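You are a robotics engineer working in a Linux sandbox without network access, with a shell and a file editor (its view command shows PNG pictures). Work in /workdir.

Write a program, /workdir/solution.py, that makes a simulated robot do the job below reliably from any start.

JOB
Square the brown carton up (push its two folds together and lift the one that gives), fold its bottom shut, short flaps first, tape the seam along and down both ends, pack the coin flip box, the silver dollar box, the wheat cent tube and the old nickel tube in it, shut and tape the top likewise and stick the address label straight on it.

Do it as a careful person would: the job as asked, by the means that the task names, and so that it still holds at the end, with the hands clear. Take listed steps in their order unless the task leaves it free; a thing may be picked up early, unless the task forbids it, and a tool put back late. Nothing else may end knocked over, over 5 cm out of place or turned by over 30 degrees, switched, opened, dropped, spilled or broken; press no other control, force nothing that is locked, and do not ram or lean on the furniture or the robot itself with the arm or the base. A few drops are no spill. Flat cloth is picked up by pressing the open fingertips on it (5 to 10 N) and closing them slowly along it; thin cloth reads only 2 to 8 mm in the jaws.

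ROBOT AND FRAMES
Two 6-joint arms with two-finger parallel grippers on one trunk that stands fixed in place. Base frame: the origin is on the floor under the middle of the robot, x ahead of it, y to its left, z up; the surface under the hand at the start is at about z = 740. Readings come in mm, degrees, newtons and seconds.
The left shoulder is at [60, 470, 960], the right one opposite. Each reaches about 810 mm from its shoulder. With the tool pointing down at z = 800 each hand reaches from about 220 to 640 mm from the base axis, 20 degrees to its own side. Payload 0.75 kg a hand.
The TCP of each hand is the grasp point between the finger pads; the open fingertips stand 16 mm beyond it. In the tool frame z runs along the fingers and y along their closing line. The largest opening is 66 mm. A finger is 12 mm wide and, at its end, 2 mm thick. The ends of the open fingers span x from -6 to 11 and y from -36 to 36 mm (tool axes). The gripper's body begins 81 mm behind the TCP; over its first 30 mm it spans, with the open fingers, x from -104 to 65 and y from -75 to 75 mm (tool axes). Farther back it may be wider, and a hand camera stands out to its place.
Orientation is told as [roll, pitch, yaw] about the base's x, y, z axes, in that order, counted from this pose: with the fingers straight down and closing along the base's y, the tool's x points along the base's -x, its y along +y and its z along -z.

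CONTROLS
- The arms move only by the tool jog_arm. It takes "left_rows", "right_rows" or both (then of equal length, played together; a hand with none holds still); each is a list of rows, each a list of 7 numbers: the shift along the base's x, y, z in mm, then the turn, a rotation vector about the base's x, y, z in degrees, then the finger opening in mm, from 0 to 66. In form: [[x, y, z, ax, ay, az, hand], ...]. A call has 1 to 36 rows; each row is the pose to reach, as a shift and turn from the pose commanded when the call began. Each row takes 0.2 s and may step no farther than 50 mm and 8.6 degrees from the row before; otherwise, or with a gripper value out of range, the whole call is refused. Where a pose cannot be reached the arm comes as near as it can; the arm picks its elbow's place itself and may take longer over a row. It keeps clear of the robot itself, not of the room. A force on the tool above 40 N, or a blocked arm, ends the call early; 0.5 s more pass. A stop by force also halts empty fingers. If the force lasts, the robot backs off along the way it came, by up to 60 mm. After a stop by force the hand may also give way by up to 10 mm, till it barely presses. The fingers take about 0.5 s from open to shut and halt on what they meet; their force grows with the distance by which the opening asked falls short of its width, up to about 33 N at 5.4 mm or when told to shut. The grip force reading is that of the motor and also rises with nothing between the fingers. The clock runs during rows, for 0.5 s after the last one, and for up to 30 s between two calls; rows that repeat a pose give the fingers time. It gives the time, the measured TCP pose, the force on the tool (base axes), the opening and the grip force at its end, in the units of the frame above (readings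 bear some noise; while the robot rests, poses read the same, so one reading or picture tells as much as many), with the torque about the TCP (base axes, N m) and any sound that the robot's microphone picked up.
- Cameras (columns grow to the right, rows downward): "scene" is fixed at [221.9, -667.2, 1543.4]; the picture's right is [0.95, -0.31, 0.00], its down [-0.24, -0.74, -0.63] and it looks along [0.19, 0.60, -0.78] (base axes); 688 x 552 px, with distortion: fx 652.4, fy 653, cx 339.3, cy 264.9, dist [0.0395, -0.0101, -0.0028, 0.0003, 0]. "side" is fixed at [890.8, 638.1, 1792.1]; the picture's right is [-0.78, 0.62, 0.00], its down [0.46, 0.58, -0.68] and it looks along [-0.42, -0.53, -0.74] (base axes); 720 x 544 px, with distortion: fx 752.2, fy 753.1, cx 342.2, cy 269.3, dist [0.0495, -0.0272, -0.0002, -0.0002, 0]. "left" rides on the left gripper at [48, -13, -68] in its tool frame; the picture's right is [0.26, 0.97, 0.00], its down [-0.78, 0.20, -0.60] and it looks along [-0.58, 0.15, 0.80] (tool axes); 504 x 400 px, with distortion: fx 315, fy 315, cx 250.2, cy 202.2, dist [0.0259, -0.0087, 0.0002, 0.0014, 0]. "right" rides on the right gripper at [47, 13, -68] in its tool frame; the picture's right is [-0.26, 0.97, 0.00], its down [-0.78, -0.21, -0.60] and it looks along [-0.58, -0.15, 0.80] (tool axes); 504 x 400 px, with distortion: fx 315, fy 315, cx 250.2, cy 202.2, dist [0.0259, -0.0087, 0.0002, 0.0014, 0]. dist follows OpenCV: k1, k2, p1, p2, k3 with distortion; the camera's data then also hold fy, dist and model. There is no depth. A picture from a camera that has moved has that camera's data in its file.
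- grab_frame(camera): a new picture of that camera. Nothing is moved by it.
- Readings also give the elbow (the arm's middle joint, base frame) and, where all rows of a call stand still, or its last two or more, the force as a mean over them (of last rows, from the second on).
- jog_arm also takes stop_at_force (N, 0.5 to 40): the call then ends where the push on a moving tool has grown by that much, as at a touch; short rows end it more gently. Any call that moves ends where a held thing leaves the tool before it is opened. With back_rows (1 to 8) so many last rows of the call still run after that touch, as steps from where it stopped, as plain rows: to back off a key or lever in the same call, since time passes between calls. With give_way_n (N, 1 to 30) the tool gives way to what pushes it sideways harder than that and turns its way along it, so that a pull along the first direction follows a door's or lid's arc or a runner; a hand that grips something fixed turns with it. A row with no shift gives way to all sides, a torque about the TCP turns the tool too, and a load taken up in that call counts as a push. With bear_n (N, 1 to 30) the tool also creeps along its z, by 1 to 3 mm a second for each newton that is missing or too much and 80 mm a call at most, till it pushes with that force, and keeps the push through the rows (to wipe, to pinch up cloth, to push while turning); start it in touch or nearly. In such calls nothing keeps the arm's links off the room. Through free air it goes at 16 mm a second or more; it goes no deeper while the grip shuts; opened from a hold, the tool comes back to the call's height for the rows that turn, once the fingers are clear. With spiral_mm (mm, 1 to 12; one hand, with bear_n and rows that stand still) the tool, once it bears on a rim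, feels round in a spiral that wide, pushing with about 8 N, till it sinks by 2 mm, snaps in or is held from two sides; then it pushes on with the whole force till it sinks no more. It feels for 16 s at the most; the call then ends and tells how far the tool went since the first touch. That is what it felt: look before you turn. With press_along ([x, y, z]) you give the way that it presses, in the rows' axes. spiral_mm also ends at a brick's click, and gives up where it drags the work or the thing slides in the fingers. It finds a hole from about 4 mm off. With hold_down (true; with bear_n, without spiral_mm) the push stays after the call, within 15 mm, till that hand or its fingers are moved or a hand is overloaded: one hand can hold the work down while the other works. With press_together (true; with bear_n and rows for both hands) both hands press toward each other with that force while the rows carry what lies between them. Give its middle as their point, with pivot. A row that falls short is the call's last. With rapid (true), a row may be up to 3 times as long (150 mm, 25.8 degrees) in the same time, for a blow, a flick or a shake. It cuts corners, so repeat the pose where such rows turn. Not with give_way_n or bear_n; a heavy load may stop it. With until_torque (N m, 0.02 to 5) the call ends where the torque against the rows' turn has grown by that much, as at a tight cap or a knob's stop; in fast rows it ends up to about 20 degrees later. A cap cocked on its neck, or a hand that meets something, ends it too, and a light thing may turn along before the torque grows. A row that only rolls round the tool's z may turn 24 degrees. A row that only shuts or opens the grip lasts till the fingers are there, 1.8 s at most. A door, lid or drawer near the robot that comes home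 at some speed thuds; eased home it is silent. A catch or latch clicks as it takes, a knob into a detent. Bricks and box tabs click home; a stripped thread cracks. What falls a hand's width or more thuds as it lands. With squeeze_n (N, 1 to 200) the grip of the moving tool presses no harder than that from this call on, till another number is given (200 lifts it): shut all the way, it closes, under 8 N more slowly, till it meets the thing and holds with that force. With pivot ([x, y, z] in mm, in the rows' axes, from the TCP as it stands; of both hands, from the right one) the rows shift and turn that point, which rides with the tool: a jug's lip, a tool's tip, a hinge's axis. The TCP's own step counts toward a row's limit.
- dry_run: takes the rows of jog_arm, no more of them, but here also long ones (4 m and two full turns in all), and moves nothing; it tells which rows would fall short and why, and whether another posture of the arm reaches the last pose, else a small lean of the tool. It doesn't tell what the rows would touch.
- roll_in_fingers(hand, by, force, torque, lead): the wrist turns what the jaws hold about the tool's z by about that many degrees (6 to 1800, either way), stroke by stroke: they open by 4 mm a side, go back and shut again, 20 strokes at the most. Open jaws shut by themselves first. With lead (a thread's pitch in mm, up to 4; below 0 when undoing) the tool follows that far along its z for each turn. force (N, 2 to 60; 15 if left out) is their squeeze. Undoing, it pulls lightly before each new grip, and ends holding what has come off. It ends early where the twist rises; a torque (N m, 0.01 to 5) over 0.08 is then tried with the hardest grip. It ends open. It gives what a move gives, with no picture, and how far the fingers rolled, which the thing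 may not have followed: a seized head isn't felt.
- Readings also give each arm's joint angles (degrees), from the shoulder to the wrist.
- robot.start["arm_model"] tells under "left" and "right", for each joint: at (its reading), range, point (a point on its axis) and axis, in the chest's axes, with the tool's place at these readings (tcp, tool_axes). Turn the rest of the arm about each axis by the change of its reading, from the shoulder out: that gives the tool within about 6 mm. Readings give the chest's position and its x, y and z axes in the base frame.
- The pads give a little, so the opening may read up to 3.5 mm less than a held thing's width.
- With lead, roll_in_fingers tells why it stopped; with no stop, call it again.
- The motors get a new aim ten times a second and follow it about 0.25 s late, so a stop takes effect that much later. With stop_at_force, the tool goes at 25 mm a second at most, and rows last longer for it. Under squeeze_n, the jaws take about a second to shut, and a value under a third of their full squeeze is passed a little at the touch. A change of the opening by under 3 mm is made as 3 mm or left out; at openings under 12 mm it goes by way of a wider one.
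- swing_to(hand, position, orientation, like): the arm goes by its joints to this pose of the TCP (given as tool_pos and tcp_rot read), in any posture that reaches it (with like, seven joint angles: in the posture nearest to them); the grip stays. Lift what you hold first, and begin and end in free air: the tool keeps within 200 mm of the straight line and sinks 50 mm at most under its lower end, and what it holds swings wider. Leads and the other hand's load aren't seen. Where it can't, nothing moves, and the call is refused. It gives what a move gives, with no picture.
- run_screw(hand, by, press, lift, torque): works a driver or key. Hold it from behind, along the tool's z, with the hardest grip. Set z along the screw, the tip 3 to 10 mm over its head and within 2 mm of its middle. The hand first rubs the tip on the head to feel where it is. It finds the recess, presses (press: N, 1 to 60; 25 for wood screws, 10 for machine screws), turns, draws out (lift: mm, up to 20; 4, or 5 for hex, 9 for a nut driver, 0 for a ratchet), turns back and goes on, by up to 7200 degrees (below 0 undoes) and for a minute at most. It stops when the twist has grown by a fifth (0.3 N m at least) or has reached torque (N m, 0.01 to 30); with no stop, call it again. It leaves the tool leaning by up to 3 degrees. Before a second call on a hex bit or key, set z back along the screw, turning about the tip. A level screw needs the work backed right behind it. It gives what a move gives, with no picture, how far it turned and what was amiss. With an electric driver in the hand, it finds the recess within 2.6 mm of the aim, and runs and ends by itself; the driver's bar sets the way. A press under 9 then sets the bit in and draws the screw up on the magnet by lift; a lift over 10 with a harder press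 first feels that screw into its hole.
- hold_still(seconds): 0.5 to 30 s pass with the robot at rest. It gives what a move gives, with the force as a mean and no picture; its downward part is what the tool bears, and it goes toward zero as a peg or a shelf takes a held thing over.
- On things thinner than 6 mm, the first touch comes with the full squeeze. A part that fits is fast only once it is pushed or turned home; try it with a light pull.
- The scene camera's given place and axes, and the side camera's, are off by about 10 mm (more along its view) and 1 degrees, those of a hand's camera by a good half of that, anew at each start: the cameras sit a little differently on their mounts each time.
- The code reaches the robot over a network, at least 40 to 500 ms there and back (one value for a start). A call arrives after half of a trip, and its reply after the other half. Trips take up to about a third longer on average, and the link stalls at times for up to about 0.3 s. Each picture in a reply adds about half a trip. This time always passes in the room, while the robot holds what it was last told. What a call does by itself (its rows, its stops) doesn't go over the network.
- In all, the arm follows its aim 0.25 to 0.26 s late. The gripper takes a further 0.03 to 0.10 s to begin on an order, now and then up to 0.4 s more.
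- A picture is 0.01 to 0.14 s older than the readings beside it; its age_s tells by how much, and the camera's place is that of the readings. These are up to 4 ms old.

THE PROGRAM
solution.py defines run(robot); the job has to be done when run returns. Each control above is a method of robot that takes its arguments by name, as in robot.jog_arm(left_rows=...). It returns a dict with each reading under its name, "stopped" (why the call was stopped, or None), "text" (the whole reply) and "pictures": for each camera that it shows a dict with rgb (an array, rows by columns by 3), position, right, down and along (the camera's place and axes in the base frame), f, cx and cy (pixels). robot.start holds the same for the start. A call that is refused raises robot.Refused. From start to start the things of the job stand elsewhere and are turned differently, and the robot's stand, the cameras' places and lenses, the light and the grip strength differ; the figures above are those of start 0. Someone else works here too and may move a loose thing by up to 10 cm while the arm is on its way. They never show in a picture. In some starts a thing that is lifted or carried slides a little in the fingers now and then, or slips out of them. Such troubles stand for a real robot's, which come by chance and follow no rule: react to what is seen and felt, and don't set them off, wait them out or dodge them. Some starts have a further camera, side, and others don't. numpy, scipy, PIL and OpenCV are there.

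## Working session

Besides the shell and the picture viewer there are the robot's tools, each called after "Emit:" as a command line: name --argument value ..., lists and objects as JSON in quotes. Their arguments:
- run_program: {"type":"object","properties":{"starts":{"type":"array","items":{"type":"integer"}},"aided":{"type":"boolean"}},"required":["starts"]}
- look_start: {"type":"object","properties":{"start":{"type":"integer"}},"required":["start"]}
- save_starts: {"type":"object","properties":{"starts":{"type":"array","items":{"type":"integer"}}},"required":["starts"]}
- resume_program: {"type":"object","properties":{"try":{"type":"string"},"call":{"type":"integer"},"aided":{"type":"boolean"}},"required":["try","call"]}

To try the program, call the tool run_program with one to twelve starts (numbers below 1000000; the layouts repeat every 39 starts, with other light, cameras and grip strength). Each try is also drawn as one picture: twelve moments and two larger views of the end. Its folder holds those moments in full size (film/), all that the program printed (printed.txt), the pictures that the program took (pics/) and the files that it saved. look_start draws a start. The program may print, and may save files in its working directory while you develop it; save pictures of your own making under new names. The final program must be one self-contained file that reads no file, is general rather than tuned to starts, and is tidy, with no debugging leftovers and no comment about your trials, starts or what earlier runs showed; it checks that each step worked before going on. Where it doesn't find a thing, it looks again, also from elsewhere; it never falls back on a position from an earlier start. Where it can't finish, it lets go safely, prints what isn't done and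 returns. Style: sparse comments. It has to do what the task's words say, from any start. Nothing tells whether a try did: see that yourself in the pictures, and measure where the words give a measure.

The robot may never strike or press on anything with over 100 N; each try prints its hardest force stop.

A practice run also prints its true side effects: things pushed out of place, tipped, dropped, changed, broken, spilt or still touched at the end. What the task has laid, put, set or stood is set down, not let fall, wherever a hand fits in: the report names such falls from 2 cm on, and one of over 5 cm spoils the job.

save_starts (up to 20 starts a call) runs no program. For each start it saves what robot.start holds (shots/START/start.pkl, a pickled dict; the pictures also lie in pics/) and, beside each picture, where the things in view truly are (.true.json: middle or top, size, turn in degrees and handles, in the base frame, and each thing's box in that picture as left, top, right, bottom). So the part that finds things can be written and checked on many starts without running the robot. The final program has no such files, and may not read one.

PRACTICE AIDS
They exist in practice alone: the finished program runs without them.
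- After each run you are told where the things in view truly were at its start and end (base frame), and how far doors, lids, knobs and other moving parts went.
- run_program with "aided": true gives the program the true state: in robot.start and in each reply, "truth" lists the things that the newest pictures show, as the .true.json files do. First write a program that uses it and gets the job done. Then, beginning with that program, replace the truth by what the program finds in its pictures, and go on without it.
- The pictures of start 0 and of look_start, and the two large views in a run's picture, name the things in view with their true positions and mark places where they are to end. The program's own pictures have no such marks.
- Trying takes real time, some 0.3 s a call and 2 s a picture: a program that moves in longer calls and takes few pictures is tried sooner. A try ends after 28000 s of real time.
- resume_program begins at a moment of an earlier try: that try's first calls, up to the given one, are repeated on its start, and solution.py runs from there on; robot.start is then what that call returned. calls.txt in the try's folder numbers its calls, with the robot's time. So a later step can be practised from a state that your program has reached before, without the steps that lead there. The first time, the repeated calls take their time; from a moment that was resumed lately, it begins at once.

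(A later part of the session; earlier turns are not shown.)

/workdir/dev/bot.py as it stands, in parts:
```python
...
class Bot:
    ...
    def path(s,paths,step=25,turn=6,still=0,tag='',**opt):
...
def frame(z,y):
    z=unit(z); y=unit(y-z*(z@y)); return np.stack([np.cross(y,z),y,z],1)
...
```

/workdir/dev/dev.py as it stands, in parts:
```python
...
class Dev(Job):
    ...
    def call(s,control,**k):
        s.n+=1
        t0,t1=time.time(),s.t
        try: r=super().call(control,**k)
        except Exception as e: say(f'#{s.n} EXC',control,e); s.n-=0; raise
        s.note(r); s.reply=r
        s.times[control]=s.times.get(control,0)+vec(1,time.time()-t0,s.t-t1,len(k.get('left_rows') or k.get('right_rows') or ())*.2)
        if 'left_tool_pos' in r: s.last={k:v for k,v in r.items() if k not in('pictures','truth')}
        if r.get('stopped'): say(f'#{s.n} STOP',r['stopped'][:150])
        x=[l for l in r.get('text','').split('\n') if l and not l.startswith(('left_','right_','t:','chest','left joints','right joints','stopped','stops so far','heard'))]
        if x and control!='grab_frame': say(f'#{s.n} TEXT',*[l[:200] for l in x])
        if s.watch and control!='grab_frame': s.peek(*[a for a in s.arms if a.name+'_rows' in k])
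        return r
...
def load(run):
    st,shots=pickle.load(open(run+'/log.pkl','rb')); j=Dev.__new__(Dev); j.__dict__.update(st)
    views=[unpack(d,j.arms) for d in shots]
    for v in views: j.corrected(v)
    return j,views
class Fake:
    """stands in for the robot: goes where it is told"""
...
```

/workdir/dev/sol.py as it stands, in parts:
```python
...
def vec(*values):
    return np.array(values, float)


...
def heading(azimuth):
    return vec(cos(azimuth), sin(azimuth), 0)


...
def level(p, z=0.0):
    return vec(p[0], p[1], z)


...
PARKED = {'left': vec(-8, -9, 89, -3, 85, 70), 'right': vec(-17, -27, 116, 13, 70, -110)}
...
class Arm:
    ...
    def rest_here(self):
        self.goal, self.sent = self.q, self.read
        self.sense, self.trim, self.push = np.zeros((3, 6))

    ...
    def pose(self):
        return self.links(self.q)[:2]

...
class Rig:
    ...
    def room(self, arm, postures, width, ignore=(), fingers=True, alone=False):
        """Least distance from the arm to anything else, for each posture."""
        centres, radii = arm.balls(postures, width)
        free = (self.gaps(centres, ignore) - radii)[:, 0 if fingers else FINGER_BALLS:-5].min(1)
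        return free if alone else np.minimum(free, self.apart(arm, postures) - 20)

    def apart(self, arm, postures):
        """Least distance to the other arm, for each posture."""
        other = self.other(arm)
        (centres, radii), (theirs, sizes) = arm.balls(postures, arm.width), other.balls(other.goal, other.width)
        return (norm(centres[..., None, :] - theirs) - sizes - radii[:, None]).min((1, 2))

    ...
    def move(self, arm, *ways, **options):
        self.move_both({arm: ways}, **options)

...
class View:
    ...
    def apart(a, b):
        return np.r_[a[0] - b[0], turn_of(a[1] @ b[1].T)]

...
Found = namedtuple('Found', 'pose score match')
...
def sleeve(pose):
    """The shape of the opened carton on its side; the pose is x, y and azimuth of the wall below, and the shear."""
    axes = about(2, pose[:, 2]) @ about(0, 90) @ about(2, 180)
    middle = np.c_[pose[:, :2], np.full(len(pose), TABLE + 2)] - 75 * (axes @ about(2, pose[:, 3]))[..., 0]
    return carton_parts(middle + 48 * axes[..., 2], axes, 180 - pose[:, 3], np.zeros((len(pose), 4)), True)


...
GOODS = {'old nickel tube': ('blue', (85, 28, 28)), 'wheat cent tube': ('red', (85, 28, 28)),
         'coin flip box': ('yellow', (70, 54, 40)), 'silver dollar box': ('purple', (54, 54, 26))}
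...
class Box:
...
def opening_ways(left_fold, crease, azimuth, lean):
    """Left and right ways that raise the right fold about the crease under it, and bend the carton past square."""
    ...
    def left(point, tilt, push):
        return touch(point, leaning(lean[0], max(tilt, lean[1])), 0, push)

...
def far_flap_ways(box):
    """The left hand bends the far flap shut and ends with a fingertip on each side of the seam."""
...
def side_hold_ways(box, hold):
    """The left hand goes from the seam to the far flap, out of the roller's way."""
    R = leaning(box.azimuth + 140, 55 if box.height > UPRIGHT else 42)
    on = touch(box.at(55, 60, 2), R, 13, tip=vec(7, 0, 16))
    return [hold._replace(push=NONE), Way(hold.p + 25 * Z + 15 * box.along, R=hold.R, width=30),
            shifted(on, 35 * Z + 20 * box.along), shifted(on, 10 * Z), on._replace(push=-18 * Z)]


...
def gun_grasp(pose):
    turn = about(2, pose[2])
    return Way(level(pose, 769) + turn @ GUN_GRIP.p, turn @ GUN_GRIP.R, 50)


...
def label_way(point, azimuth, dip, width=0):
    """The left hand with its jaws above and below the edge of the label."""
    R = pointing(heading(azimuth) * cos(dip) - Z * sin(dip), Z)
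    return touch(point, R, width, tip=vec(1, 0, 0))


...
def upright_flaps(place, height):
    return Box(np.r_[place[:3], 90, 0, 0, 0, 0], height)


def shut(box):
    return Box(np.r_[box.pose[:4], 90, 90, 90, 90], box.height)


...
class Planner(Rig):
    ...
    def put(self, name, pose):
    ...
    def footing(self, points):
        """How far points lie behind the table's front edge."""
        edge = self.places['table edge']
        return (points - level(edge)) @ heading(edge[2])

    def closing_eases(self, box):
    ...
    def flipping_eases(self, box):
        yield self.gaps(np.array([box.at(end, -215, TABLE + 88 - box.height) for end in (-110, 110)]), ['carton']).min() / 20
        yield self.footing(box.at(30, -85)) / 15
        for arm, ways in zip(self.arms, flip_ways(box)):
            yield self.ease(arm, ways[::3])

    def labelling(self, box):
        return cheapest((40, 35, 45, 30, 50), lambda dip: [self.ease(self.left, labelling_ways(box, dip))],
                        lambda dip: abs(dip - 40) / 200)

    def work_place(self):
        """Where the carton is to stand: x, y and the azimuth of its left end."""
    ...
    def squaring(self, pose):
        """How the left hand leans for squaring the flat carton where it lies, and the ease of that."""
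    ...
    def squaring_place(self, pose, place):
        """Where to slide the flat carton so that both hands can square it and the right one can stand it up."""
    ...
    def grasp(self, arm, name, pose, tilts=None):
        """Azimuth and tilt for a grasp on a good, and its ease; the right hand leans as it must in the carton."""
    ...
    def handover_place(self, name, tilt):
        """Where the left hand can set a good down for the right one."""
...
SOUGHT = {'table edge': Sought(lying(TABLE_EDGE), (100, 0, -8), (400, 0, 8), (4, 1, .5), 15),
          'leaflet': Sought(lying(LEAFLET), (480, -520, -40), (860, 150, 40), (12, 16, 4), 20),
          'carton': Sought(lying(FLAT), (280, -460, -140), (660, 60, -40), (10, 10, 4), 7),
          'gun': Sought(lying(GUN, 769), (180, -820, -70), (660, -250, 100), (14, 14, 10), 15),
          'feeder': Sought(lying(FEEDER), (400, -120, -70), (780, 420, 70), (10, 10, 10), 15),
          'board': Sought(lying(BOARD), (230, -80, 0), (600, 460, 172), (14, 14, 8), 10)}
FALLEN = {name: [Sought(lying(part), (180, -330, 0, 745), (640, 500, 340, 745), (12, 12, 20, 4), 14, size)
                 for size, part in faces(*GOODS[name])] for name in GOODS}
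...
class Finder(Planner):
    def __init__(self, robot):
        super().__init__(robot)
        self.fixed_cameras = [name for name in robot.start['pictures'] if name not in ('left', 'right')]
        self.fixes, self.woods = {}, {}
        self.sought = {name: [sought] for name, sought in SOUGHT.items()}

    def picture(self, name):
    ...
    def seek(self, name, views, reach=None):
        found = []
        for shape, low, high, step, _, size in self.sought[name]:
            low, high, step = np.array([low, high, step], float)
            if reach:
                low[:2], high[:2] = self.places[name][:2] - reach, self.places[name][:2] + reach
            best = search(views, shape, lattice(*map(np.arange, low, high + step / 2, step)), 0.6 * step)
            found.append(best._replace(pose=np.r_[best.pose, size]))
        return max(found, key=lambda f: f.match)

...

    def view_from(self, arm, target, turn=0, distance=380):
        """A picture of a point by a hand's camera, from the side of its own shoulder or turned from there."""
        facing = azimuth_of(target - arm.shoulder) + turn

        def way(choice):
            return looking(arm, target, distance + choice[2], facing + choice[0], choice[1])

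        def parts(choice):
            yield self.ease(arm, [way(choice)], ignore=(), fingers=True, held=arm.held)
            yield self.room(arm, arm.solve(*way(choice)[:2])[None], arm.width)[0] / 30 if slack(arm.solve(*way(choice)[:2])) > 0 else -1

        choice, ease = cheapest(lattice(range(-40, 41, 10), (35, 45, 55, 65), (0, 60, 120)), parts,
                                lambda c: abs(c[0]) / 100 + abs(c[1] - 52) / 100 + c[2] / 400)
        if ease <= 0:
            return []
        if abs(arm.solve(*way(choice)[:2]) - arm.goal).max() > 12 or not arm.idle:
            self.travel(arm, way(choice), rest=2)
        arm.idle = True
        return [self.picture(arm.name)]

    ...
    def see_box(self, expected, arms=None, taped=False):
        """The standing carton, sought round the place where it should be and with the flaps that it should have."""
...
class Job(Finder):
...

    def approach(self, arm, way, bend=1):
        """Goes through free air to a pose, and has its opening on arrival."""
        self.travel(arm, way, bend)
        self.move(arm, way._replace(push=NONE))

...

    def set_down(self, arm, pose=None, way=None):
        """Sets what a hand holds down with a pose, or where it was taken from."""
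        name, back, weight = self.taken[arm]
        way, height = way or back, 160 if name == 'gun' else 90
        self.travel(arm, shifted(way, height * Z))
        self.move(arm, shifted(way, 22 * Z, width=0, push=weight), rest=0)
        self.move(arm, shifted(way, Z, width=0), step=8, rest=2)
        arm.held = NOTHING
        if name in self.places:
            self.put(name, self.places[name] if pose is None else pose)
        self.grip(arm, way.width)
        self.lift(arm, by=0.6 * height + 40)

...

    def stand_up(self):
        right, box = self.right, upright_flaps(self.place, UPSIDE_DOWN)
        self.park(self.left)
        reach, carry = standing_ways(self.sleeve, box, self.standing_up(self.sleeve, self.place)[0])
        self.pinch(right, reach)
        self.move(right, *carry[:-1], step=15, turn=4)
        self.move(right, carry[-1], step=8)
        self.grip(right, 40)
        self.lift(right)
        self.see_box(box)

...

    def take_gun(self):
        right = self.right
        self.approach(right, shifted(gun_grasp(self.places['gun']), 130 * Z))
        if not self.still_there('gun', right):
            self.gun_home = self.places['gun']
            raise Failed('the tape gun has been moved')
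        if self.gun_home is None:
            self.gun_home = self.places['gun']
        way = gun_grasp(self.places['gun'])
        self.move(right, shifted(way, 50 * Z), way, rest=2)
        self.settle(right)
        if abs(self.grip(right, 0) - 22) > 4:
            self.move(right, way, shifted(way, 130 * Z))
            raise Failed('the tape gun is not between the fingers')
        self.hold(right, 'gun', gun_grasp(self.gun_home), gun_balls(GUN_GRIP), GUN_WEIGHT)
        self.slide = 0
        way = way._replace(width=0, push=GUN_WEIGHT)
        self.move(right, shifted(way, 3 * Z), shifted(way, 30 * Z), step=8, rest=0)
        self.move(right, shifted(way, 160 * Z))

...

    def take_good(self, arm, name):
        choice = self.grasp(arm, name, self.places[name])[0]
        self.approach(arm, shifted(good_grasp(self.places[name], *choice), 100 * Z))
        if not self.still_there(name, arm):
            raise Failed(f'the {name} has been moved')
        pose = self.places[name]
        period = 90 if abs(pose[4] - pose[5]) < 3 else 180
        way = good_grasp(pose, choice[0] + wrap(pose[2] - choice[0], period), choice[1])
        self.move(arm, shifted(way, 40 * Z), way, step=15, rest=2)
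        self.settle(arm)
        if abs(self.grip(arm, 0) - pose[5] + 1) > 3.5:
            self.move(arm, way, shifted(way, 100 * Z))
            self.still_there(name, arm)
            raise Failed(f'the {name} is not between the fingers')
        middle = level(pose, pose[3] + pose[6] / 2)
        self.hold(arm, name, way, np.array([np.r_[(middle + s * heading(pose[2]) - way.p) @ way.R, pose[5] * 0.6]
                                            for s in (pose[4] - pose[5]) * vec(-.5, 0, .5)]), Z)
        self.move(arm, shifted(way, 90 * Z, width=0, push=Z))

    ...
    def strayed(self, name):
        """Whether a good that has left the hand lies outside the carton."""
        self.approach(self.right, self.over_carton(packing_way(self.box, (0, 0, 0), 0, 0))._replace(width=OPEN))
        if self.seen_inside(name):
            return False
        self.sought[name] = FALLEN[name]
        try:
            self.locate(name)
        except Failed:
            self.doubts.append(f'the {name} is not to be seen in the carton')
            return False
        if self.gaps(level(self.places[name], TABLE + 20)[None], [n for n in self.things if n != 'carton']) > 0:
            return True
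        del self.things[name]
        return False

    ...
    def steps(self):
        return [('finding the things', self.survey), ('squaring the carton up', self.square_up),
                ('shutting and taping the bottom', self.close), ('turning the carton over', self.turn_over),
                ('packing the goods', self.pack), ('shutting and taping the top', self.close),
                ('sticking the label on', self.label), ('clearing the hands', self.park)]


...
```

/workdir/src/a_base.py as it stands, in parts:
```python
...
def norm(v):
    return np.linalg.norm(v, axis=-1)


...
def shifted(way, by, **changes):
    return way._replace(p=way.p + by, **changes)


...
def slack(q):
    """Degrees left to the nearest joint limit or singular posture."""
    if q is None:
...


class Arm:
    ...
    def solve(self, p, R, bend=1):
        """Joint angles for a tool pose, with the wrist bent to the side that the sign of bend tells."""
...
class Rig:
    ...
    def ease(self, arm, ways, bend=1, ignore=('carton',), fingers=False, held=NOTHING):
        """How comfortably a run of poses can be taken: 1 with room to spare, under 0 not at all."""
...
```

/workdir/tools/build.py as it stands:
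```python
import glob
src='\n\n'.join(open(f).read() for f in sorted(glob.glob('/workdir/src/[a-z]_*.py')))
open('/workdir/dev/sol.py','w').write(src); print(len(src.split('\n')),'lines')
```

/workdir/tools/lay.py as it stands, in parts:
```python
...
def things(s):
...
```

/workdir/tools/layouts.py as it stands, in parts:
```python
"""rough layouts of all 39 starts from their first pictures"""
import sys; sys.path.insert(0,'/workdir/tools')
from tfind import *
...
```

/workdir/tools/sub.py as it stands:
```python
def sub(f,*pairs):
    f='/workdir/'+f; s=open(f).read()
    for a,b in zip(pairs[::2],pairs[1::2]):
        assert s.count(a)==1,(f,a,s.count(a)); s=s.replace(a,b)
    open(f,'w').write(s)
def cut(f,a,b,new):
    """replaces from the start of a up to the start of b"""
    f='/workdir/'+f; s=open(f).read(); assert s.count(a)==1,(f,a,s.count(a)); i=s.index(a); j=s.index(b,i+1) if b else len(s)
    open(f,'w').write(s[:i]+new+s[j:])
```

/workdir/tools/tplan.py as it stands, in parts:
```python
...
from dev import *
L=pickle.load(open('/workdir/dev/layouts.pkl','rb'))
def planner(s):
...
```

Emit:
run_program --starts '[2,4]' --aided true

```text
start 2: the program crashed; ended at 121 s after 56 calls; force stops 0; side effects: none; picture: runs/081_start2/film.png
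truly, at the start (base frame, mm): brown carton middle [433.0, -208.0, 742.0], turned -92.0 degrees; coin flip box middle [340.0, 139.0, 768.0], turned 93.0 degrees; brown carton inside top [391.0, -207.0, 818.0], turned -92.0 degrees; silver dollar box middle [431.0, 145.0, 761.0], turned 93.0 degrees; wheat cent tube middle [391.0, -2.0, 762.0], turned 93.0 degrees; old nickel tube middle [388.0, 58.0, 762.0], turned 93.0 degrees; address label middle [543.0, 27.0, 815.0], turned -75.0 degrees; brown carton left bottom flap middle [352.0, -171.0, 748.0], turned to 0.0 degrees (shut 90.0, open 0.0); brown carton front bottom flap middle [347.0, -206.0, 742.0], turned to 0.0 degrees (shut 90.0, open 0.0); brown carton left wall middle [434.0, -173.0, 748.0], turned to 2.0 degrees (shut 90.0, open 0.0); goods board middle [387.0, 80.0, 744.0], turned 93.0 degrees; brown carton left top flap middle [517.0, -175.0, 748.0], turned to 0.0 degrees (shut 90.0, open 0.0); brown carton back bottom flap middle [343.0, -356.0, 751.0], turned to 0.0 degrees (shut 90.0, open 0.0); brown carton front top flap middle [520.0, -211.0, 742.0], turned to 0.0 degrees (shut 90.0, open 0.0); brown carton back wall middle [430.0, -358.0, 751.0], turned to 178.0 degrees (shut 90.0, open 0.0); brown carton right bottom flap middle [346.0, -391.0, 744.0], turned to -0.0 degrees (shut 90.0, open 0.0)
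truly, at the end (base frame, mm): brown carton middle [433.0, -208.0, 742.0], turned -92.0 degrees; coin flip box middle [340.0, 139.0, 768.0], turned 93.0 degrees; brown carton inside top [391.0, -207.0, 818.0], turned -92.0 degrees; silver dollar box middle [431.0, 145.0, 761.0], turned 93.0 degrees; wheat cent tube middle [391.0, -2.0, 762.0], turned 93.0 degrees; old nickel tube middle [388.0, 58.0, 762.0], turned 93.0 degrees; address label middle [543.0, 27.0, 815.0], turned -75.0 degrees; red tape gun middle [436.0, -543.0, 769.0], turned 16.0 degrees; brown carton right bottom flap middle [346.0, -391.0, 744.0], turned to -0.0 degrees (shut 90.0, open 0.0); brown carton back bottom flap middle [343.0, -356.0, 751.0], turned to 0.0 degrees (shut 90.0, open 0.0); brown carton right wall middle [429.0, -393.0, 744.0], turned to 2.0 degrees (shut 90.0, open 0.0); brown carton back wall middle [430.0, -358.0, 751.0], turned to 178.0 degrees (shut 90.0, open 0.0); brown carton right top flap middle [511.0, -395.0, 744.0], turned to -0.0 degrees (shut 90.0, open 0.0); brown carton back top flap middle [516.0, -360.0, 751.0], turned to 0.0 degrees (shut 90.0, open 0.0)
truly, parts that move: brown carton left bottom flap turns from 90 (shut) to 0 (open) degrees: 0 at the start, 0 to 0 on the way, 0 at the end; brown carton front bottom flap turns from 90 (shut) to 0 (open) degrees: 0 at the start, 0 to 0 on the way, 0 at the end; brown carton left wall turns from 90 (shut) to 0 (open) degrees: 2 at the start, 2 to 2 on the way, 2 at the end; brown carton left top flap turns from 90 (shut) to 0 (open) degrees: 0 at the start, 0 to 0 on the way, 0 at the end; brown carton back bottom flap turns from 90 (shut) to 0 (open) degrees: 0 at the start, 0 to 0 on the way, 0 at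 the end; brown carton front top flap turns from 90 (shut) to 0 (open) degrees: 0 at the start, 0 to 0 on the way, 0 at the end; brown carton back wall turns from 90 (shut) to 0 (open) degrees: 178 at the start, 178 to 178 on the way, 178 at the end; brown carton right bottom flap turns from 90 (shut) to 0 (open) degrees: -0 at the start, -0 to -0 on the way, -0 at the end
Traceback (most recent call last):
  File "solution.py", line 4, in run
    j=Dev(robot); pass; j.go(0,99)
                        ~~~~^^^^^^
  File "/workdir/dev/dev.py", line 77, in go
    finally: s.dump(); say('doubts',s.doubts,'times',{k:np.round(v).tolist() for k,v in s.times.items()})
             ~~~~~~^^
  File "/workdir/dev/dev.py", line 80, in dump
    def dump(s): pickle.dump((s.state(),s.shots),open('log.pkl','wb'))
                 ~~~~~~~~~~~^^^^^^^^^^^^^^^^^^^^^^^^^^^^^^^^^^^^^^^^^^
AttributeError: Can't get local object 'lying.<locals>.<lambda>'

start 4: the program crashed; ended at 116 s after 56 calls; force stops 0; side effects: none; picture: runs/081_start4/film.png
truly, at the start (base frame, mm): brown carton middle [469.0, -101.0, 742.0], turned -85.0 degrees; coin flip box middle [380.0, 92.0, 768.0], turned -100.0 degrees; brown carton inside top [427.0, -104.0, 818.0], turned -85.0 degrees; silver dollar box middle [290.0, 108.0, 761.0], turned -100.0 degrees; wheat cent tube middle [362.0, 241.0, 762.0], turned -100.0 degrees; old nickel tube middle [352.0, 182.0, 762.0], turned -100.0 degrees; address label middle [576.0, 172.0, 815.0], turned -109.0 degrees; goods board middle [347.0, 161.0, 744.0], turned -100.0 degrees; brown carton front bottom flap middle [383.0, -108.0, 742.0], turned to 0.0 degrees (shut 90.0, open 0.0); brown carton left bottom flap middle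 [384.0, -73.0, 748.0], turned to 0.0 degrees (shut 90.0, open 0.0); label feeder middle [601.0, 164.0, 777.0], turned -109.0 degrees; brown carton back bottom flap middle [396.0, -257.0, 751.0], turned to 0.0 degrees (shut 90.0, open 0.0); brown carton left wall middle [466.0, -66.0, 748.0], turned to 2.0 degrees (shut 90.0, open 0.0); brown carton back wall middle [482.0, -250.0, 751.0], turned to 178.0 degrees (shut 90.0, open 0.0); brown carton left top flap middle [549.0, -59.0, 748.0], turned to 0.0 degrees (shut 90.0, open 0.0); brown carton front top flap middle [555.0, -94.0, 742.0], turned to 0.0 degrees (shut 90.0, open 0.0)
truly, at the end (base frame, mm): brown carton middle [469.0, -101.0, 742.0], turned -85.0 degrees; coin flip box middle [380.0, 92.0, 768.0], turned -100.0 degrees; brown carton inside top [427.0, -104.0, 818.0], turned -85.0 degrees; silver dollar box middle [290.0, 108.0, 761.0], turned -100.0 degrees; wheat cent tube middle [362.0, 241.0, 762.0], turned -100.0 degrees; old nickel tube middle [352.0, 182.0, 762.0], turned -100.0 degrees; address label middle [576.0, 172.0, 815.0], turned -109.0 degrees; red tape gun middle [438.0, -531.0, 769.0], turned -5.0 degrees; brown carton right bottom flap middle [402.0, -292.0, 744.0], turned to -0.0 degrees (shut 90.0, open 0.0); brown carton back bottom flap middle [396.0, -257.0, 751.0], turned to 0.0 degrees (shut 90.0, open 0.0); brown carton right wall middle [484.0, -285.0, 744.0], turned to 2.0 degrees (shut 90.0, open 0.0); brown carton back wall middle [482.0, -250.0, 751.0], turned to 178.0 degrees (shut 90.0, open 0.0)
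truly, parts that move: brown carton front bottom flap turns from 90 (shut) to 0 (open) degrees: 0 at the start, 0 to 0 on the way, 0 at the end; brown carton left bottom flap turns from 90 (shut) to 0 (open) degrees: 0 at the start, 0 to 0 on the way, 0 at the end; brown carton back bottom flap turns from 90 (shut) to 0 (open) degrees: 0 at the start, 0 to 0 on the way, 0 at the end; brown carton left wall turns from 90 (shut) to 0 (open) degrees: 2 at the start, 2 to 2 on the way, 2 at the end; brown carton back wall turns from 90 (shut) to 0 (open) degrees: 178 at the start, 178 to 178 on the way, 178 at the end; brown carton left top flap turns from 90 (shut) to 0 (open) degrees: 0 at the start, 0 to 0 on the way, 0 at the end; brown carton front top flap turns from 90 (shut) to 0 (open) degrees: 0 at the start, 0 to 0 on the way, 0 at the end; brown carton back top flap turns from 90 (shut) to 0 (open) degrees: 0 at the start, 0 to 0 on the way, 0 at the end
Traceback (most recent call last):
  File "solution.py", line 4, in run
    j=Dev(robot); pass; j.go(0,99)
                        ~~~~^^^^^^
  File "/workdir/dev/dev.py", line 77, in go
    finally: s.dump(); say('doubts',s.doubts,'times',{k:np.round(v).tolist() for k,v in s.times.items()})
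             ~~~~~~^^
  File "/workdir/dev/dev.py", line 80, in dump
    def dump(s): pickle.dump((s.state(),s.shots),open('log.pkl','wb'))
                 ~~~~~~~~~~~^^^^^^^^^^^^^^^^^^^^^^^^^^^^^^^^^^^^^^^^^^
AttributeError: Can't get local object 'lying.<locals>.<lambda>'
```

```bash
cd /workdir; cat > /tmp/e.py <<'E'
import sys; sys.path.insert(0,'/workdir/tools')
from sub import *
F='src/f_job.py'; G='src/g_job.py'
sub(F,"        self.sought = {name: [sought] for name, sought in SOUGHT.items()}\n","        self.fallen = set()\n",
"in self.sought[name]:","in FALLEN[name] if name in self.fallen else [SOUGHT[name]]:")
sub(G,"self.sought[name] = FALLEN[name]","self.fallen.add(name)")
E
python3 /tmp/e.py; python3 tools/build.py; cat > tools/fake.py <<'E'
"""runs the job's logic without the simulator: the arms go where they are told, and things are where they should be"""
import sys,inspect,traceback; sys.path.insert(0,'/workdir/dev')
import os; os.chdir('/tmp')
from dev import *
import sol
L=pickle.load(open('/workdir/dev/layouts.pkl','rb'))
class F(Job):
    def __init__(s,n,seed=0):
        super().__init__(Fake(n)); s.n=n; s.rows={}; s.pics=0; s.calls=0; s.rng=np.random.default_rng(seed+n); s.log=[]; s.tight={}
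    def where(s):
        return [f.function for f in inspect.stack(0) if f.filename.endswith('sol.py')]
    def call(s,control,**k):
        s.calls+=1; w=s.where()
        key='look' if 'view_from' in w else 'park' if 'park' in w else 'travel' if 'travel' in w else 'work'
        s.rows[key]=s.rows.get(key,0)+len(k.get('left_rows') or k.get('right_rows') or ())*.2+.7
        if 'rows' in ''.join(k): s.heard+='rip '*4
        return dict(stopped=None,text='')
    def check(s,reply,arms): pass
    def play(s,steps,rest=0,**k):
        w=s.where()
        for a,run in steps.items():
            q=np.array([r[0] for r in run])
            ig=('table',) if 'travel' in w else ('table','carton','board','gun','feeder')+tuple(GOODS)*('take_good' in w or 'set_down' in w)
            if 'carton' in s.things or 1:
                r=s.room(a,q,a.width,ig,alone=True).min(); o=s.apart(a,q).min() if len(steps)==1 else 99
                name=next(f for f in w if f not in('play','move','move_both','travel','approach','grip','lift','park','settle'))
                if r<0: s.tight[name+'.'+a.name[0]+'T'*('travel' in w)]=min(round(r),s.tight.get(name+'.'+a.name[0]+'T'*('travel' in w),0))
                if o<0: s.tight[name+'.arms']=min(round(o),s.tight.get(name+'.arms',0))
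        super().play(steps,rest,**k)
        for a in steps: a.read=a.goal-a.offset; a.opening=a.width
    def swing(s,a,q): super().swing(a,q); a.read=a.goal
    def grip(s,a,width,**k):
        super().grip(a,width,**k); f=inspect.stack(0)[1]
        if width==0: a.opening={'pinch':2.4,'take_gun':22}.get(f.function) or f.frame.f_locals['pose'][5]-1
        return a.opening
    def picture(s,name): s.pics+=1
    def survey(s):
        for k,v in L[s.n].items():
            if k=='carton': v=np.r_[(level(v)+75*heading(v[2]))[:2],v[2]]
            s.put('table edge' if k=='edge' else k,np.r_[v,GOODS[k][1]] if k in GOODS else v)
        for a in s.arms: a.read=a.goal=PARKED[a.name]; a.rest_here()
    def recognise(s,name,views,reach=None):
        if name=='carton' and 'locate' in s.where(): s.put(name,s.squaring_place(s.places[name],s.place)[0])
        s.put(name,s.places[name]); return True
    def see_gun(s): s.pics+=2; return Found(vec(0,4),1,20)
    def seen_inside(s,name): s.pics+=1; return True
    def label_on_feeder(s): s.pics+=3; return False
    def see_label(s): s.see_box(s.box,taped=True); return vec(0,-24,0)
    def tape_shares(s): s.see_box(shut(s.box),taped=True); return 1,1,1
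def fit_box(views,e,reach,taped):
    w=J.where(); pose=e.pose.copy()
    if 'stand_up' in w or 'flip' in w: pose[:3]+=J.rng.normal(size=3)*(5,5,3)
    return Found(pose,1,25)
sol.fit_box=fit_box
sol.search=lambda views,shape,grid,*a,**k: Found(np.r_[J.sleeve[:3],88],1,25)
for n in map(int,sys.argv[1:]) if sys.argv[1:] else range(39):
    J=F(n); sol.say=lambda *a: J.log.append(' '.join(map(str,a))) if 'TROUBLE' in a[0] else 0; t=time.time(); end='ok'
    try:
        for w,step in J.steps(): step()
    except Failed as e: end=f'FAILED {w}: {e}'
    except Exception: end=traceback.format_exc()
    print(n,end,{k:round(v) for k,v in J.rows.items()},'pics',J.pics,'cpu %.0f'%(time.time()-t),J.tight,*dict.fromkeys(J.log),flush=True)
E
timeout 500 python3 tools/fake.py 0 2 & timeout 500 python3 tools/fake.py 4 3; wait
```

```text
2190 lines
0 Traceback (most recent call last):
  File "/workdir/tools/fake.py", line 59, in <module>
    for w,step in J.steps(): step()
                             ~~~~^^
  File "/workdir/dev/sol.py", line 358, in park
    self.travel(arm, PARKED[arm.name], rest=2)
    ~~~~~~~~~~~^^^^^^^^^^^^^^^^^^^^^^^^^^^^^^^
  File "/workdir/dev/sol.py", line 351, in travel
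    self.play({arm: self.joint_steps(arm, self.route(arm, target))}, rest)
    ~~~~~~~~~^^^^^^^^^^^^^^^^^^^^^^^^^^^^^^^^^^^^^^^^^^^^^^^^^^^^^^^^^^^^^
  File "/workdir/tools/fake.py", line 26, in play
    name=next(f for f in w if f not in('play','move','move_both','travel','approach','grip','lift','park','settle'))
StopIteration
 {'travel': 167, 'work': 544, 'look': 106, 'park': 50} pics 133 cpu 15 {'view_from.lT': -12, 'lower_in.rT': -2, 'pinch.lT': 0}
4 Traceback (most recent call last):
  File "/workdir/tools/fake.py", line 59, in <module>
    for w,step in J.steps(): step()
                             ~~~~^^
  File "/workdir/dev/sol.py", line 358, in park
    self.travel(arm, PARKED[arm.name], rest=2)
    ~~~~~~~~~~~^^^^^^^^^^^^^^^^^^^^^^^^^^^^^^^
  File "/workdir/dev/sol.py", line 351, in travel
    self.play({arm: self.joint_steps(arm, self.route(arm, target))}, rest)
    ~~~~~~~~~^^^^^^^^^^^^^^^^^^^^^^^^^^^^^^^^^^^^^^^^^^^^^^^^^^^^^^^^^^^^^
  File "/workdir/tools/fake.py", line 26, in play
    name=next(f for f in w if f not in('play','move','move_both','travel','approach','grip','lift','park','settle'))
StopIteration
 {'travel': 187, 'work': 503, 'look': 121, 'park': 39} pics 138 cpu 17 {'view_from.lT': -1, 'lower_in.rT': -2, 'pinch.lT': -1}   TROUBLE the left arm cannot follow that line
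3 Traceback (most recent call last):
  File "/workdir/tools/fake.py", line 59, in <module>
    for w,step in J.steps(): step()
                             ~~~~^^
  File "/workdir/dev/sol.py", line 358, in park
    self.travel(arm, PARKED[arm.name], rest=2)
    ~~~~~~~~~~~^^^^^^^^^^^^^^^^^^^^^^^^^^^^^^^
  File "/workdir/dev/sol.py", line 351, in travel
    self.play({arm: self.joint_steps(arm, self.route(arm, target))}, rest)
    ~~~~~~~~~^^^^^^^^^^^^^^^^^^^^^^^^^^^^^^^^^^^^^^^^^^^^^^^^^^^^^^^^^^^^^
  File "/workdir/tools/fake.py", line 26, in play
    name=next(f for f in w if f not in('play','move','move_both','travel','approach','grip','lift','park','settle'))
StopIteration
 {'travel': 171, 'work': 547, 'look': 115, 'park': 53} pics 141 cpu 21 {'view_from.lT': -6, 'pinch.r': -1, 'lower_in.rT': -2, 'pinch.lT': -1}
2 Traceback (most recent call last):
  File "/workdir/tools/fake.py", line 59, in <module>
    for w,step in J.steps(): step()
                             ~~~~^^
  File "/workdir/dev/sol.py", line 358, in park
    self.travel(arm, PARKED[arm.name], rest=2)
    ~~~~~~~~~~~^^^^^^^^^^^^^^^^^^^^^^^^^^^^^^^
  File "/workdir/dev/sol.py", line 351, in travel
    self.play({arm: self.joint_steps(arm, self.route(arm, target))}, rest)
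    ~~~~~~~~~^^^^^^^^^^^^^^^^^^^^^^^^^^^^^^^^^^^^^^^^^^^^^^^^^^^^^^^^^^^^^
  File "/workdir/tools/fake.py", line 26, in play
    name=next(f for f in w if f not in('play','move','move_both','travel','approach','grip','lift','park','settle'))
StopIteration
 {'travel': 176, 'work': 538, 'look': 153, 'park': 54} pics 137 cpu 23 {'open_sheet.l': -14, 'view_from.lT': -13, 'take_good.lT': -5, 'lower_in.rT': -2}
```

```bash
cd /workdir; python3 - <<'E'
import sys; sys.path.insert(0,'/workdir/tools')
from sub import *
sub('tools/fake.py',"name=next(f for f in w if f not in('play','move','move_both','travel','approach','grip','lift','park','settle'))",
"""name=next((f for f in w if f not in('play','move','move_both','travel','approach','grip','lift','settle')),'park')
                if r<-3:
                    name+='>'+min((k for k in s.things if k not in ig),key=lambda k:s.room(a,q,a.width,[x for x in s.things if x!=k],alone=True).min())[:7]""",
"if r<0: s.tight","if r<-3: s.tight",
"J.log.append(' '.join(map(str,a)))","J.log.append(' '.join(map(str,a))+' @'+'/'.join(f'{f.name}:{f.lineno}' for f in traceback.extract_tb(sys.exc_info()[2])[1:3] or traceback.extract_tb(sys.exc_info()[2])))",
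"{k:round(v) for k,v in J.rows.items()},'pics',J.pics,'cpu %.0f'%(time.time()-t)","round(sum(J.rows.values()))")
E
cat > tools/fakeall.sh <<'E'
cd /workdir; python3 tools/build.py >/dev/null; export OMP_NUM_THREADS=1
python3 tools/fake.py $(seq 0 2 38) > /tmp/f0.txt 2>&1 & python3 tools/fake.py $(seq 1 2 38) > /tmp/f1.txt 2>&1; wait; cat /tmp/f0.txt /tmp/f1.txt | sort -n | tr -d "'" | cut -c1-330
E
sh tools/fakeall.sh
```

```text
0 ok 874 {view_from>carton.lT: -12}
1 ok 954 {view_from>carton.lT: -11}
2 ok 928 {open_sheet>wheat c.l: -14, view_from>carton.lT: -13, take_good>carton.lT: -5}
3 ok 893 {view_from>carton.lT: -6}
4 ok 858 {}   TROUBLE the left arm cannot follow that line @run_tape:1940/move:371
5 ok 902 {view_from>carton.lT: -10}
6 FAILED shutting and taping the bottom: the right arm cannot reach that far 246 {view_from>carton.lT: -8}   TROUBLE present_gun the right arm cannot reach that far @present_gun:1951/take_gun:1898
7 FAILED sticking the label on: the left arm cannot follow that line 790 {view_from>carton.lT: -5}   TROUBLE the left arm cannot follow that line @run_tape:1940/move:371   TROUBLE take_label the left arm cannot follow that line @take_label:2121/move:371
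8 FAILED shutting and taping the bottom: the right arm cannot reach that far 243 {view_from>carton.lT: -6}   TROUBLE present_gun the right arm cannot reach that far @present_gun:1951/take_gun:1898
9 ok 869 {open_sheet>silver .l: -20, view_from>carton.lT: -10}
10 ok 908 {view_from>carton.lT: -6}
11 ok 881 {view_from>carton.lT: -6}
12 FAILED packing the goods: the right arm cannot reach that far 545 {view_from>carton.lT: -5}   TROUBLE pack_good the right arm cannot reach that far @pack_good:2083/take_good:2016
13 ok 904 {view_from>carton.lT: -6}
14 ok 890 {view_from>carton.lT: -9}
15 FAILED shutting and taping the bottom: the right arm cannot reach that far 227 {view_from>carton.lT: -9}   TROUBLE present_gun the right arm cannot reach that far @present_gun:1951/take_gun:1898
16 FAILED sticking the label on: the left arm cannot reach that far 838 {view_from>carton.lT: -12}   TROUBLE take_label the left arm cannot reach that far @take_label:2118/approach:1644
17 ok 891 {view_from>carton.lT: -5}
18 ok 869 {view_from>carton.lT: -9}
19 ok 844 {view_from>carton.lT: -7}   TROUBLE the left arm cannot follow that line @run_tape:1940/move:371
20 ok 915 {view_from>carton.lT: -9}
21 FAILED shutting and taping the bottom: the right arm cannot reach that far 260 {view_from>carton.lT: -11}   TROUBLE present_gun the right arm cannot reach that far @present_gun:1951/take_gun:1898
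22 ok 908 {view_from>carton.lT: -8}
23 ok 910 {view_from>carton.lT: -4}
24 ok 873 {open_sheet>wheat c.l: -7, view_from>carton.lT: -12}
25 ok 882 {view_from>carton.lT: -11}
26 FAILED sticking the label on: the left arm cannot follow that line 893 {view_from>carton.lT: -4}   TROUBLE take_label the left arm cannot follow that line @take_label:2121/move:371
27 ok 906 {view_from>carton.lT: -9}
28 ok 903 {view_from>carton.lT: -10}
29 ok 882 {view_from>carton.lT: -14}
30 ok 860 {view_from>carton.lT: -7}
31 ok 901 {view_from>carton.lT: -8}
32 ok 921 {view_from>carton.lT: -5}
33 ok 898 {view_from>carton.lT: -9}
34 ok 903 {open_sheet>silver .l: -11, view_from>carton.lT: -8}
35 ok 900 {view_from>carton.lT: -10}
36 ok 893 {view_from>carton.lT: -8}
37 ok 878 {view_from>carton.lT: -9}   TROUBLE the left arm cannot follow that line @run_tape:1940/move:371
38 ok 902 {}
```

```bash
cd /workdir; cat > /tmp/a.py <<'E'
import sys; sys.path.insert(0,'/workdir/tools')
from tplan import *
print('gun')
for s in range(39):
    p=planner(s); g=p.places['gun']; w=gun_grasp(g); r=p.right
    def sl(w): 
        q=r.solve(w.p,w.R); return (round(slack(q)),round(q[2])) if q is not None else None
    e=p.ease(r,[w,shifted(w,130*Z),shifted(w,160*Z)],ignore=['gun'])
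    if e<.9: print(s,g,'%.0f'%norm((w.p-r.shoulder)[:2]),[sl(shifted(w,h*Z)) for h in (0,80,130,160)],'%.2f'%e)
print('label')
for s in range(39):
    p=planner(s); pose=p.places['feeder']; l=p.left
    def at(inward, up, width,dip=30): return label_way(level(pose, TABLE + 75 + up) + (inward - 57) * heading(pose[2]), pose[2], dip, width)
    W=[at(-55, 70, 36),at(-44, 8, 36), at(3, 6, 36),at(3, 78, 0), at(-34, 138, 0)]
    e=p.ease(l,W,ignore=['feeder','carton'])
    if e<.6: print(s,pose,'%.2f'%e,*[None if l.solve(w.p,w.R) is None else l.solve(w.p,w.R).round() for w in W[::2]])
E
python3 /tmp/a.py
```

```text
gun
4 [ 335.6 -544.5   -5. ] 338 [(4, 124), (4, 121), (4, 117), (4, 114)] 0.36
5 [ 407.4 -475.8   -8.2] 400 [(1, 109), (1, 106), (1, 103), (1, 100)] 0.12
6 [ 391.3 -465.8    0.6] 384 [(-5, 113), (-5, 110), (-5, 106), (-5, 104)] -0.24
8 [ 367.7 -475.8    3.7] 361 [(-1, 118), (-1, 116), (-1, 112), (-1, 109)] -0.05
10 [ 344.5 -474.2   -9.1] 337 [(2, 124), (2, 121), (2, 117), (2, 114)] 0.19
15 [ 361.5 -460.3    3.4] 355 [(-4, 120), (-4, 117), (-4, 113), (-4, 110)] -0.18
21 [ 438.3 -504.2   -8. ] 433 [(-3, 100), (-3, 98), (-3, 94), (-3, 91)] -0.13
27 [ 426.7 -435.3   18.2] 420 [(6, 103), (6, 101), (6, 97), (6, 95)] 0.62
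34 [ 395.1 -467.2   10. ] 388 [(3, 112), (3, 109), (3, 106), (3, 103)] 0.32
38 [ 393.6 -406.8   25.9] 391 [(8, 111), (8, 108), (8, 105), (8, 102)] 0.82
label
0 [564.  96. -21.] 0.43 [-49.  22. 118. 123.  29. -52.] [-45.  38. 105. 133.  29. -59.] [-47.  16. 111.  99.  23. -24.]
7 [584.  40.  21.] -0.27 [-64.  64.  35.  61.  81.  -6.] [-59.  75.  26.  62.  76.  -4.] [-62.  63.  25.  60.  85.   5.]
8 [526. 208.  -9.] 0.48 [-50.  13. 135. 117.  39. -57.] [-43.  30. 124. 131.  40. -68.] [-47.   4. 128.  99.  33. -33.]
12 [659. 117. -30.] -0.21 [-31.  29. 106. 177.  14. -87.] [-31.  45.  90. 177.  14. -87.] [-31.  24.  98. 153.   2. -64.]
15 [588. 249. -19.] 0.52 [-27.  13. 134. 166.  28. -81.] [-25.  31. 121. 170.  32. -85.] [-26.   5. 127. 152.  13. -66.]
16 [609.  70.  34.] -1.00 None None None
18 [595. 234.  -5.] 0.53 [-40.  18. 125. 119.  35. -53.] [-35.  34. 114. 130.  35. -62.] [-38.  11. 119.  99.  29. -28.]
20 [548. 247.   9.] 0.53 [-52.  19. 123.  92.  50. -45.] [-45.  33. 116. 105.  46. -55.] [-49.  11. 118.  82.  48. -28.]
21 [674. 196.   7.] 0.43 [-43.  35.  94.  86.  42. -26.] [-38.  48.  82.  91.  38. -28.] [-41.  30.  88.  75.  42.  -9.]
22 [572. 190. -20.] 0.43 [-37.  15. 131. 148.  29. -70.] [-34.  32. 118. 156.  32. -76.] [-36.   7. 123. 125.  17. -45.]
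26 [622.  49.  20.] -1.00 [-60.  67.  30.  61.  78.  -2.] None None
31 [545. 162.   9.] 0.43 [-60.  28. 106.  80.  55. -36.] [-53.  40. 100.  89.  50. -42.] [-57.  21. 102.  74.  56. -22.]
33 [623. 147. -21.] 0.43 [-37.  23. 116. 142.  23. -62.] [-35.  39. 101. 149.  23. -68.] [-36.  17. 108. 110.  14. -29.]
34 [571. 213. -10.] 0.57 [-42.  16. 129. 125.  34. -57.] [-37.  32. 118. 137.  35. -67.] [-40.   8. 123. 104.  27. -32.]
36 [630. 119.  24.] 0.56 [-56.  54.  55.  64.  72. -13.] [-51.  64.  48.  66.  66. -13.] [-54.  50.  49.  61.  75.  -3.]
```

```bash
cd /workdir; cat > /tmp/a.py <<'E'
import sys; sys.path.insert(0,'/workdir/tools')
from tplan import *
p=planner(0); l=p.left
for H in (UPSIDE_DOWN,UPRIGHT):
  for d in ((0,0,0),(0,0,-5),(0,0,5),(-10,10,-5),(10,-10,0),(-15,-15,10)):
    b=upright_flaps(vec(428,-156,117)+d,H); h=far_flap_ways(b)[1][-1]
    print(H,d,*[None if l.solve(w.p,w.R) is None else l.solve(w.p,w.R).round()[2:] for w in side_hold_ways(b,h)[::2]])
for s in (2,9,24,34):
    p=planner(s); w,e=p.work_place(); to,e2=p.squaring_place(p.places['carton'],w); lean=p.squaring(to)[0]
    a=heading(to[2]); fold = level(to, TABLE + 3) - 193 * a; W=opening_ways(fold, fold + 228 * a, to[2], lean)[0]
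    print(s,'%.2f'%e2,to-p.places['carton'],lean,[round(p.room(p.left,p.left.solve(x.p,x.R)[None],0,('carton','table'),alone=True)[0]) for x in W],[round(p.room(p.left,p.left.solve(x.p,x.R)[None],0,('carton','table'),fingers=False,alone=True)[0]) for x in W])
p=planner(12); w,e=p.work_place(); print(w,e); p.things['carton']=[upright_flaps(w,UPRIGHT).block]
for n in GOODS: print(n,p.places[n],[p.grasp(a,n,p.places[n]) for a in p.arms])
E
python3 /tmp/a.py
```

```text
912.0 (0, 0, 0) [ 78. -14.  18.  17.] [ 49. -54.  63.  80.] [ 42. -54.  63.  79.]
912.0 (0, 0, -5) [ 77. -28.  21.  35.] [ 35. -53.  72.  77.] [ 18. -52.  75.  73.]
912.0 (0, 0, 5) [78.  4. 17. -5.] [ 60. -56.  56.  80.] [ 53. -56.  55.  81.]
912.0 (-10, 10, -5) [ 81. -30.  19.  37.] [ 45. -55.  70.  82.] [ 37. -54.  69.  81.]
912.0 (10, -10, 0) [ 73. -13.  20.  16.] [ 40. -53.  66.  76.] [ 29. -52.  67.  74.]
912.0 (-15, -15, 10) [ 75.  25.  21. -31.] [ 67. -56.  47.  78.] [ 62. -57.  46.  79.]
838.0 (0, 0, 0) [72. -8. 25. 12.] [ 44. -40.  64.  72.] [ 31. -39.  65.  70.]
838.0 (0, 0, -5) [ 70. -17.  27.  25.] [ 27. -39.  74.  72.] None
838.0 (0, 0, 5) [72.  2. 25. -3.] [ 54. -40.  56.  70.] [ 45. -40.  56.  69.]
838.0 (-10, 10, -5) [ 75. -19.  25.  26.] [ 41. -41.  69.  76.] [ 27. -40.  71.  73.]
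838.0 (10, -10, 0) [66. -8. 28. 11.] [ 32. -38.  68.  68.] None
838.0 (-15, -15, 10) [ 69.  15.  27. -22.] [ 61. -39.  48.  65.] [ 53. -39.  48.  65.]
2 0.55 [ 0. 45.  0.] (np.float64(-47.0), 18) [-4, -4, -4, -4, -4, -4, -4, 10, 29, 44, 49, 47, 88, 133, 88, 47, 13, -12, -12, 54] [23, 23, 23, 23, 23, 23, 23, 41, 61, 73, 68, 56, 100, 143, 102, 56, 33, 12, 11, 93]
9 0.10 [30. 15.  0.] (np.float64(-48.0), 18) [-12, -12, -12, -12, -12, -12, -12, -2, 17, 35, 41, 41, 97, 145, 98, 41, 5, -14, -19, 61] [31, 31, 31, 31, 31, 31, 31, 52, 69, 73, 67, 56, 100, 145, 103, 56, 32, 14, 9, 87]
24 0.87 [-30.  15.   0.] (np.float64(-40.0), 18) [11, 11, 11, 11, 11, 11, 11, 25, 44, 57, 60, 54, 106, 149, 107, 54, 23, -3, -6, 59] [32, 32, 32, 32, 32, 32, 32, 51, 73, 81, 77, 67, 110, 149, 112, 67, 44, 21, 24, 97]
34 0.54 [ 0. 15.  0.] (np.float64(-74.0), 18) [4, 4, 4, 4, 4, 4, 4, 16, 35, 49, 54, 52, 101, 145, 103, 52, 18, -6, -10, 61] [31, 31, 31, 31, 31, 31, 31, 52, 72, 74, 67, 55, 101, 145, 103, 55, 32, 13, 11, 88]
[ 458. -171.  132.] -1.0
old nickel tube [453.2 103.4 191.  748.   85.   28.   28. ] [((np.float64(191.0), 0), 1), ((np.float64(191.0), 25), -1)]
wheat cent tube [464.6  44.5 191.  748.   85.   28.   28. ] [((np.float64(191.0), 0), np.float64(0.3346765011130995)), ((np.float64(371.0), 25), np.float64(-0.18600188341375928))]
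coin flip box [395.  177.7 101.  748.   70.   54.   40. ] [((np.float64(101.0), 0), 1), ((np.float64(101.0), 25), -1)]
silver dollar box [485.5 194.2 101.  748.   54.   54.   26. ] [((np.float64(101.0), 0), 1), ((np.float64(101.0), 25), -1)]
```

```bash
cd /workdir; cat > /tmp/a.py <<'E'
import sys; sys.path.insert(0,'/workdir/tools')
from tplan import *
p=planner(12); print(p.places); w=vec(458,-171,132)
hi,lo=upright_flaps(w,UPSIDE_DOWN),upright_flaps(w,UPRIGHT)
print(np.array(list(p.closing_eases(hi)))*10,np.array(list(p.flipping_eases(hi)))*10,np.array(list(p.closing_eases(lo)))*10,p.labelling(lo))
p.things['carton']=[lo.block]
for n in GOODS:
    print(n,p.handover_place(n,0)); del p.things[n]
for s in range(39):
    p=planner(s); print(s,p.places['table edge'],p.places['board'],p.places['feeder'],p.places['leaflet'])
E
python3 /tmp/a.py
```

```text
{'carton': array([ 524.6, -223.3,  -98. ]), 'gun': array([ 507. , -677.3,    8.4]), 'feeder': array([659., 117., -30.]), 'leaflet': array([ 776.8, -271.2,   -1.5]), 'board': array([449., 125., 101.]), 'old nickel tube': array([453.2, 103.4, 191. , 748. ,  85. ,  28. ,  28. ]), 'wheat cent tube': array([464.6,  44.5, 191. , 748. ,  85. ,  28. ,  28. ]), 'coin flip box': array([395. , 177.7, 101. , 748. ,  70. ,  54. ,  40. ]), 'silver dollar box': array([485.5, 194.2, 101. , 748. ,  54. ,  54. ,  26. ]), 'table edge': array([333.6,   0. ,   0.7])}
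[ 22.1   8.7  10.   10.   10.   10.    5.3 -10. ] [24.8 25.7  6.7 10. ] [22.1  8.7  8.3  8.4 10.  10.  10.  10. ] (30, np.float64(0.83162491696008))
old nickel tube (array([400.,  80.,  80., 748.,  85.,  28.,  28.]), np.float64(0.696610511204205))
wheat cent tube (array([400.,  60.,  80., 748.,  85.,  28.,  28.]), 1)
coin flip box (array([440.,  60.,  60., 748.,  70.,  54.,  40.]), np.float64(0.8548869503776885))
silver dollar box (array([420.,  80.,  60., 748.,  54.,  54.,  26.]), np.float64(0.8575292261166063))
0 [219.5   0.    0.1] [ 360.  207. -101.] [564.  96. -21.] [ 631.  -228.1   -2.1]
1 [326.5   0.    0.4] [459.   77.9  77. ] [661.  89.   0.] [ 690.2 -254.    -4.6]
2 [216.    0.    0.2] [387.  80.  93.] [543.  27.  15.] [ 758.8 -160.8    0.2]
3 [212.4   0.   -0.5] [359.  83.  86.] [517.  36.  12.] [ 610.6 -362.     0.1]
4 [188.9   0.   -0.5] [ 347.  161. -100.] [576. 172. -19.] [ 634.4 -231.1   -6.1]
5 [291.8   0.    0.3] [428. 176. -88.] [570. 165.   5.] [ 725.8 -173.5    2.7]
6 [269.4   0.    0.1] [435.8 282.7 -87. ] [595. 262.  20.] [ 675.  -158.3   14.7]
7 [230.6   0.   -0.3] [382.5 118.4 -10. ] [584.  40.  21.] [ 638.1 -279.2    3.1]
8 [226.4   0.    0.3] [358. 168.  81.] [526. 208.  -9.] [ 642.7 -185.9   12.8]
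9 [231.   0.   1.] [361.  61.   2.] [566. 143. -15.] [ 659.5 -216.6    6. ]
10 [218.4   0.   -0.3] [344. 232. -78.] [519. 214. -14.] [ 634.8 -213.9    0.1]
11 [224.2   0.   -0.3] [ 375.8  195.  -110. ] [563. 202. -14.] [ 660.  -210.8   -7. ]
12 [333.6   0.    0.7] [449. 125. 101.] [659. 117. -30.] [ 776.8 -271.2   -1.5]
13 [199.7   0.    0.6] [357. 129. -99.] [517. 120.  -7.] [ 623.3 -235.7   11.3]
14 [229.4   0.   -1. ] [368. 241.   1.] [559. 157. -17.] [ 623.7 -218.9   10.2]
15 [217.1   0.    0.5] [375.1 316.9  66. ] [588. 249. -19.] [ 642.3 -113.    -6.9]
16 [289.8   0.    0.6] [406. 109. 119.] [609.  70.  34.] [ 646.4 -236.7    1.2]
17 [177.9   0.   -0.2] [359. 150. -85.] [527. 124. -29.] [ 545.3 -225.7  -12.4]
18 [273.6   0.    0.9] [401. 252.   2.] [595. 234.  -5.] [ 700.3 -134.6   -2.3]
19 [179.    0.   -0.2] [359. 171.  96.] [576. 163.  -8.] [ 626.8 -155.1   -2. ]
20 [220.8   0.    0.5] [ 369.  285. -172.] [548. 247.   9.] [636.5 -95.4   2.1]
21 [241.7   0.   -0.1] [464. 270. -74.] [674. 196.   7.] [ 737.8 -125.   -17.4]
22 [203.7   0.   -0.7] [336. 292. -88.] [572. 190. -20.] [ 641.3 -231.    -5.9]
23 [230.4   0.   -0. ] [ 420.  178. -105.] [623.  37.   0.] [ 668.4 -339.1    4.8]
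24 [153.   0.   0.] [361. 111. 109.] [540.  78.   7.] [ 575.2 -290.     2.2]
25 [169.1   0.    0. ] [336. 160. -77.] [501. 195.  10.] [ 550.3 -171.2   -4.8]
26 [263.7   0.    0.4] [ 444.  194. -103.] [622.  49.  20.] [ 672.3 -318.6    0.3]
27 [274.8   0.   -0.3] [404. 249.  85.] [592. 255.  13.] [672.8 -44.   -2.8]
28 [216.9   0.   -0.2] [338. 189.  86.] [524.  65.  21.] [ 623.3 -244.6   -1.2]
29 [217.9   0.    1. ] [357. 163. 101.] [547.  97. -26.] [ 664.4 -286.1   14.3]
30 [230.4   0.    0.4] [365. 195. -85.] [566. 196.  -7.] [ 652.9 -183.1   -1.6]
31 [231.1   0.   -0. ] [348. 210. -84.] [545. 162.   9.] [ 637.4 -205.3   14.8]
32 [201.3   0.   -0.4] [368.2 136.8  60. ] [554.  27.   0.] [ 625.  -258.5   -2.8]
33 [232.5   0.   -0.7] [394. 144.   0.] [623. 147. -21.] [ 679.1 -177.2   -7.8]
34 [242.5   0.    0.4] [386. 149.   2.] [571. 213. -10.] [ 668.7 -153.9   -1.2]
35 [229.7   0.   -0. ] [353. 341.  77.] [576. 206.  -9.] [ 624.  -120.1    2.2]
36 [279.6   0.    0.2] [447.1 181.7 -91. ] [630. 119.  24.] [ 703.4 -221.1    2.1]
37 [227.3   0.   -0. ] [394. 220.  72.] [586. 147.  17.] [ 662.9 -169.8    5.1]
38 [223.2   0.    0.2] [374. 323. 110.] [584. 251.  34.] [631.4 -71.9   1.5]
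```

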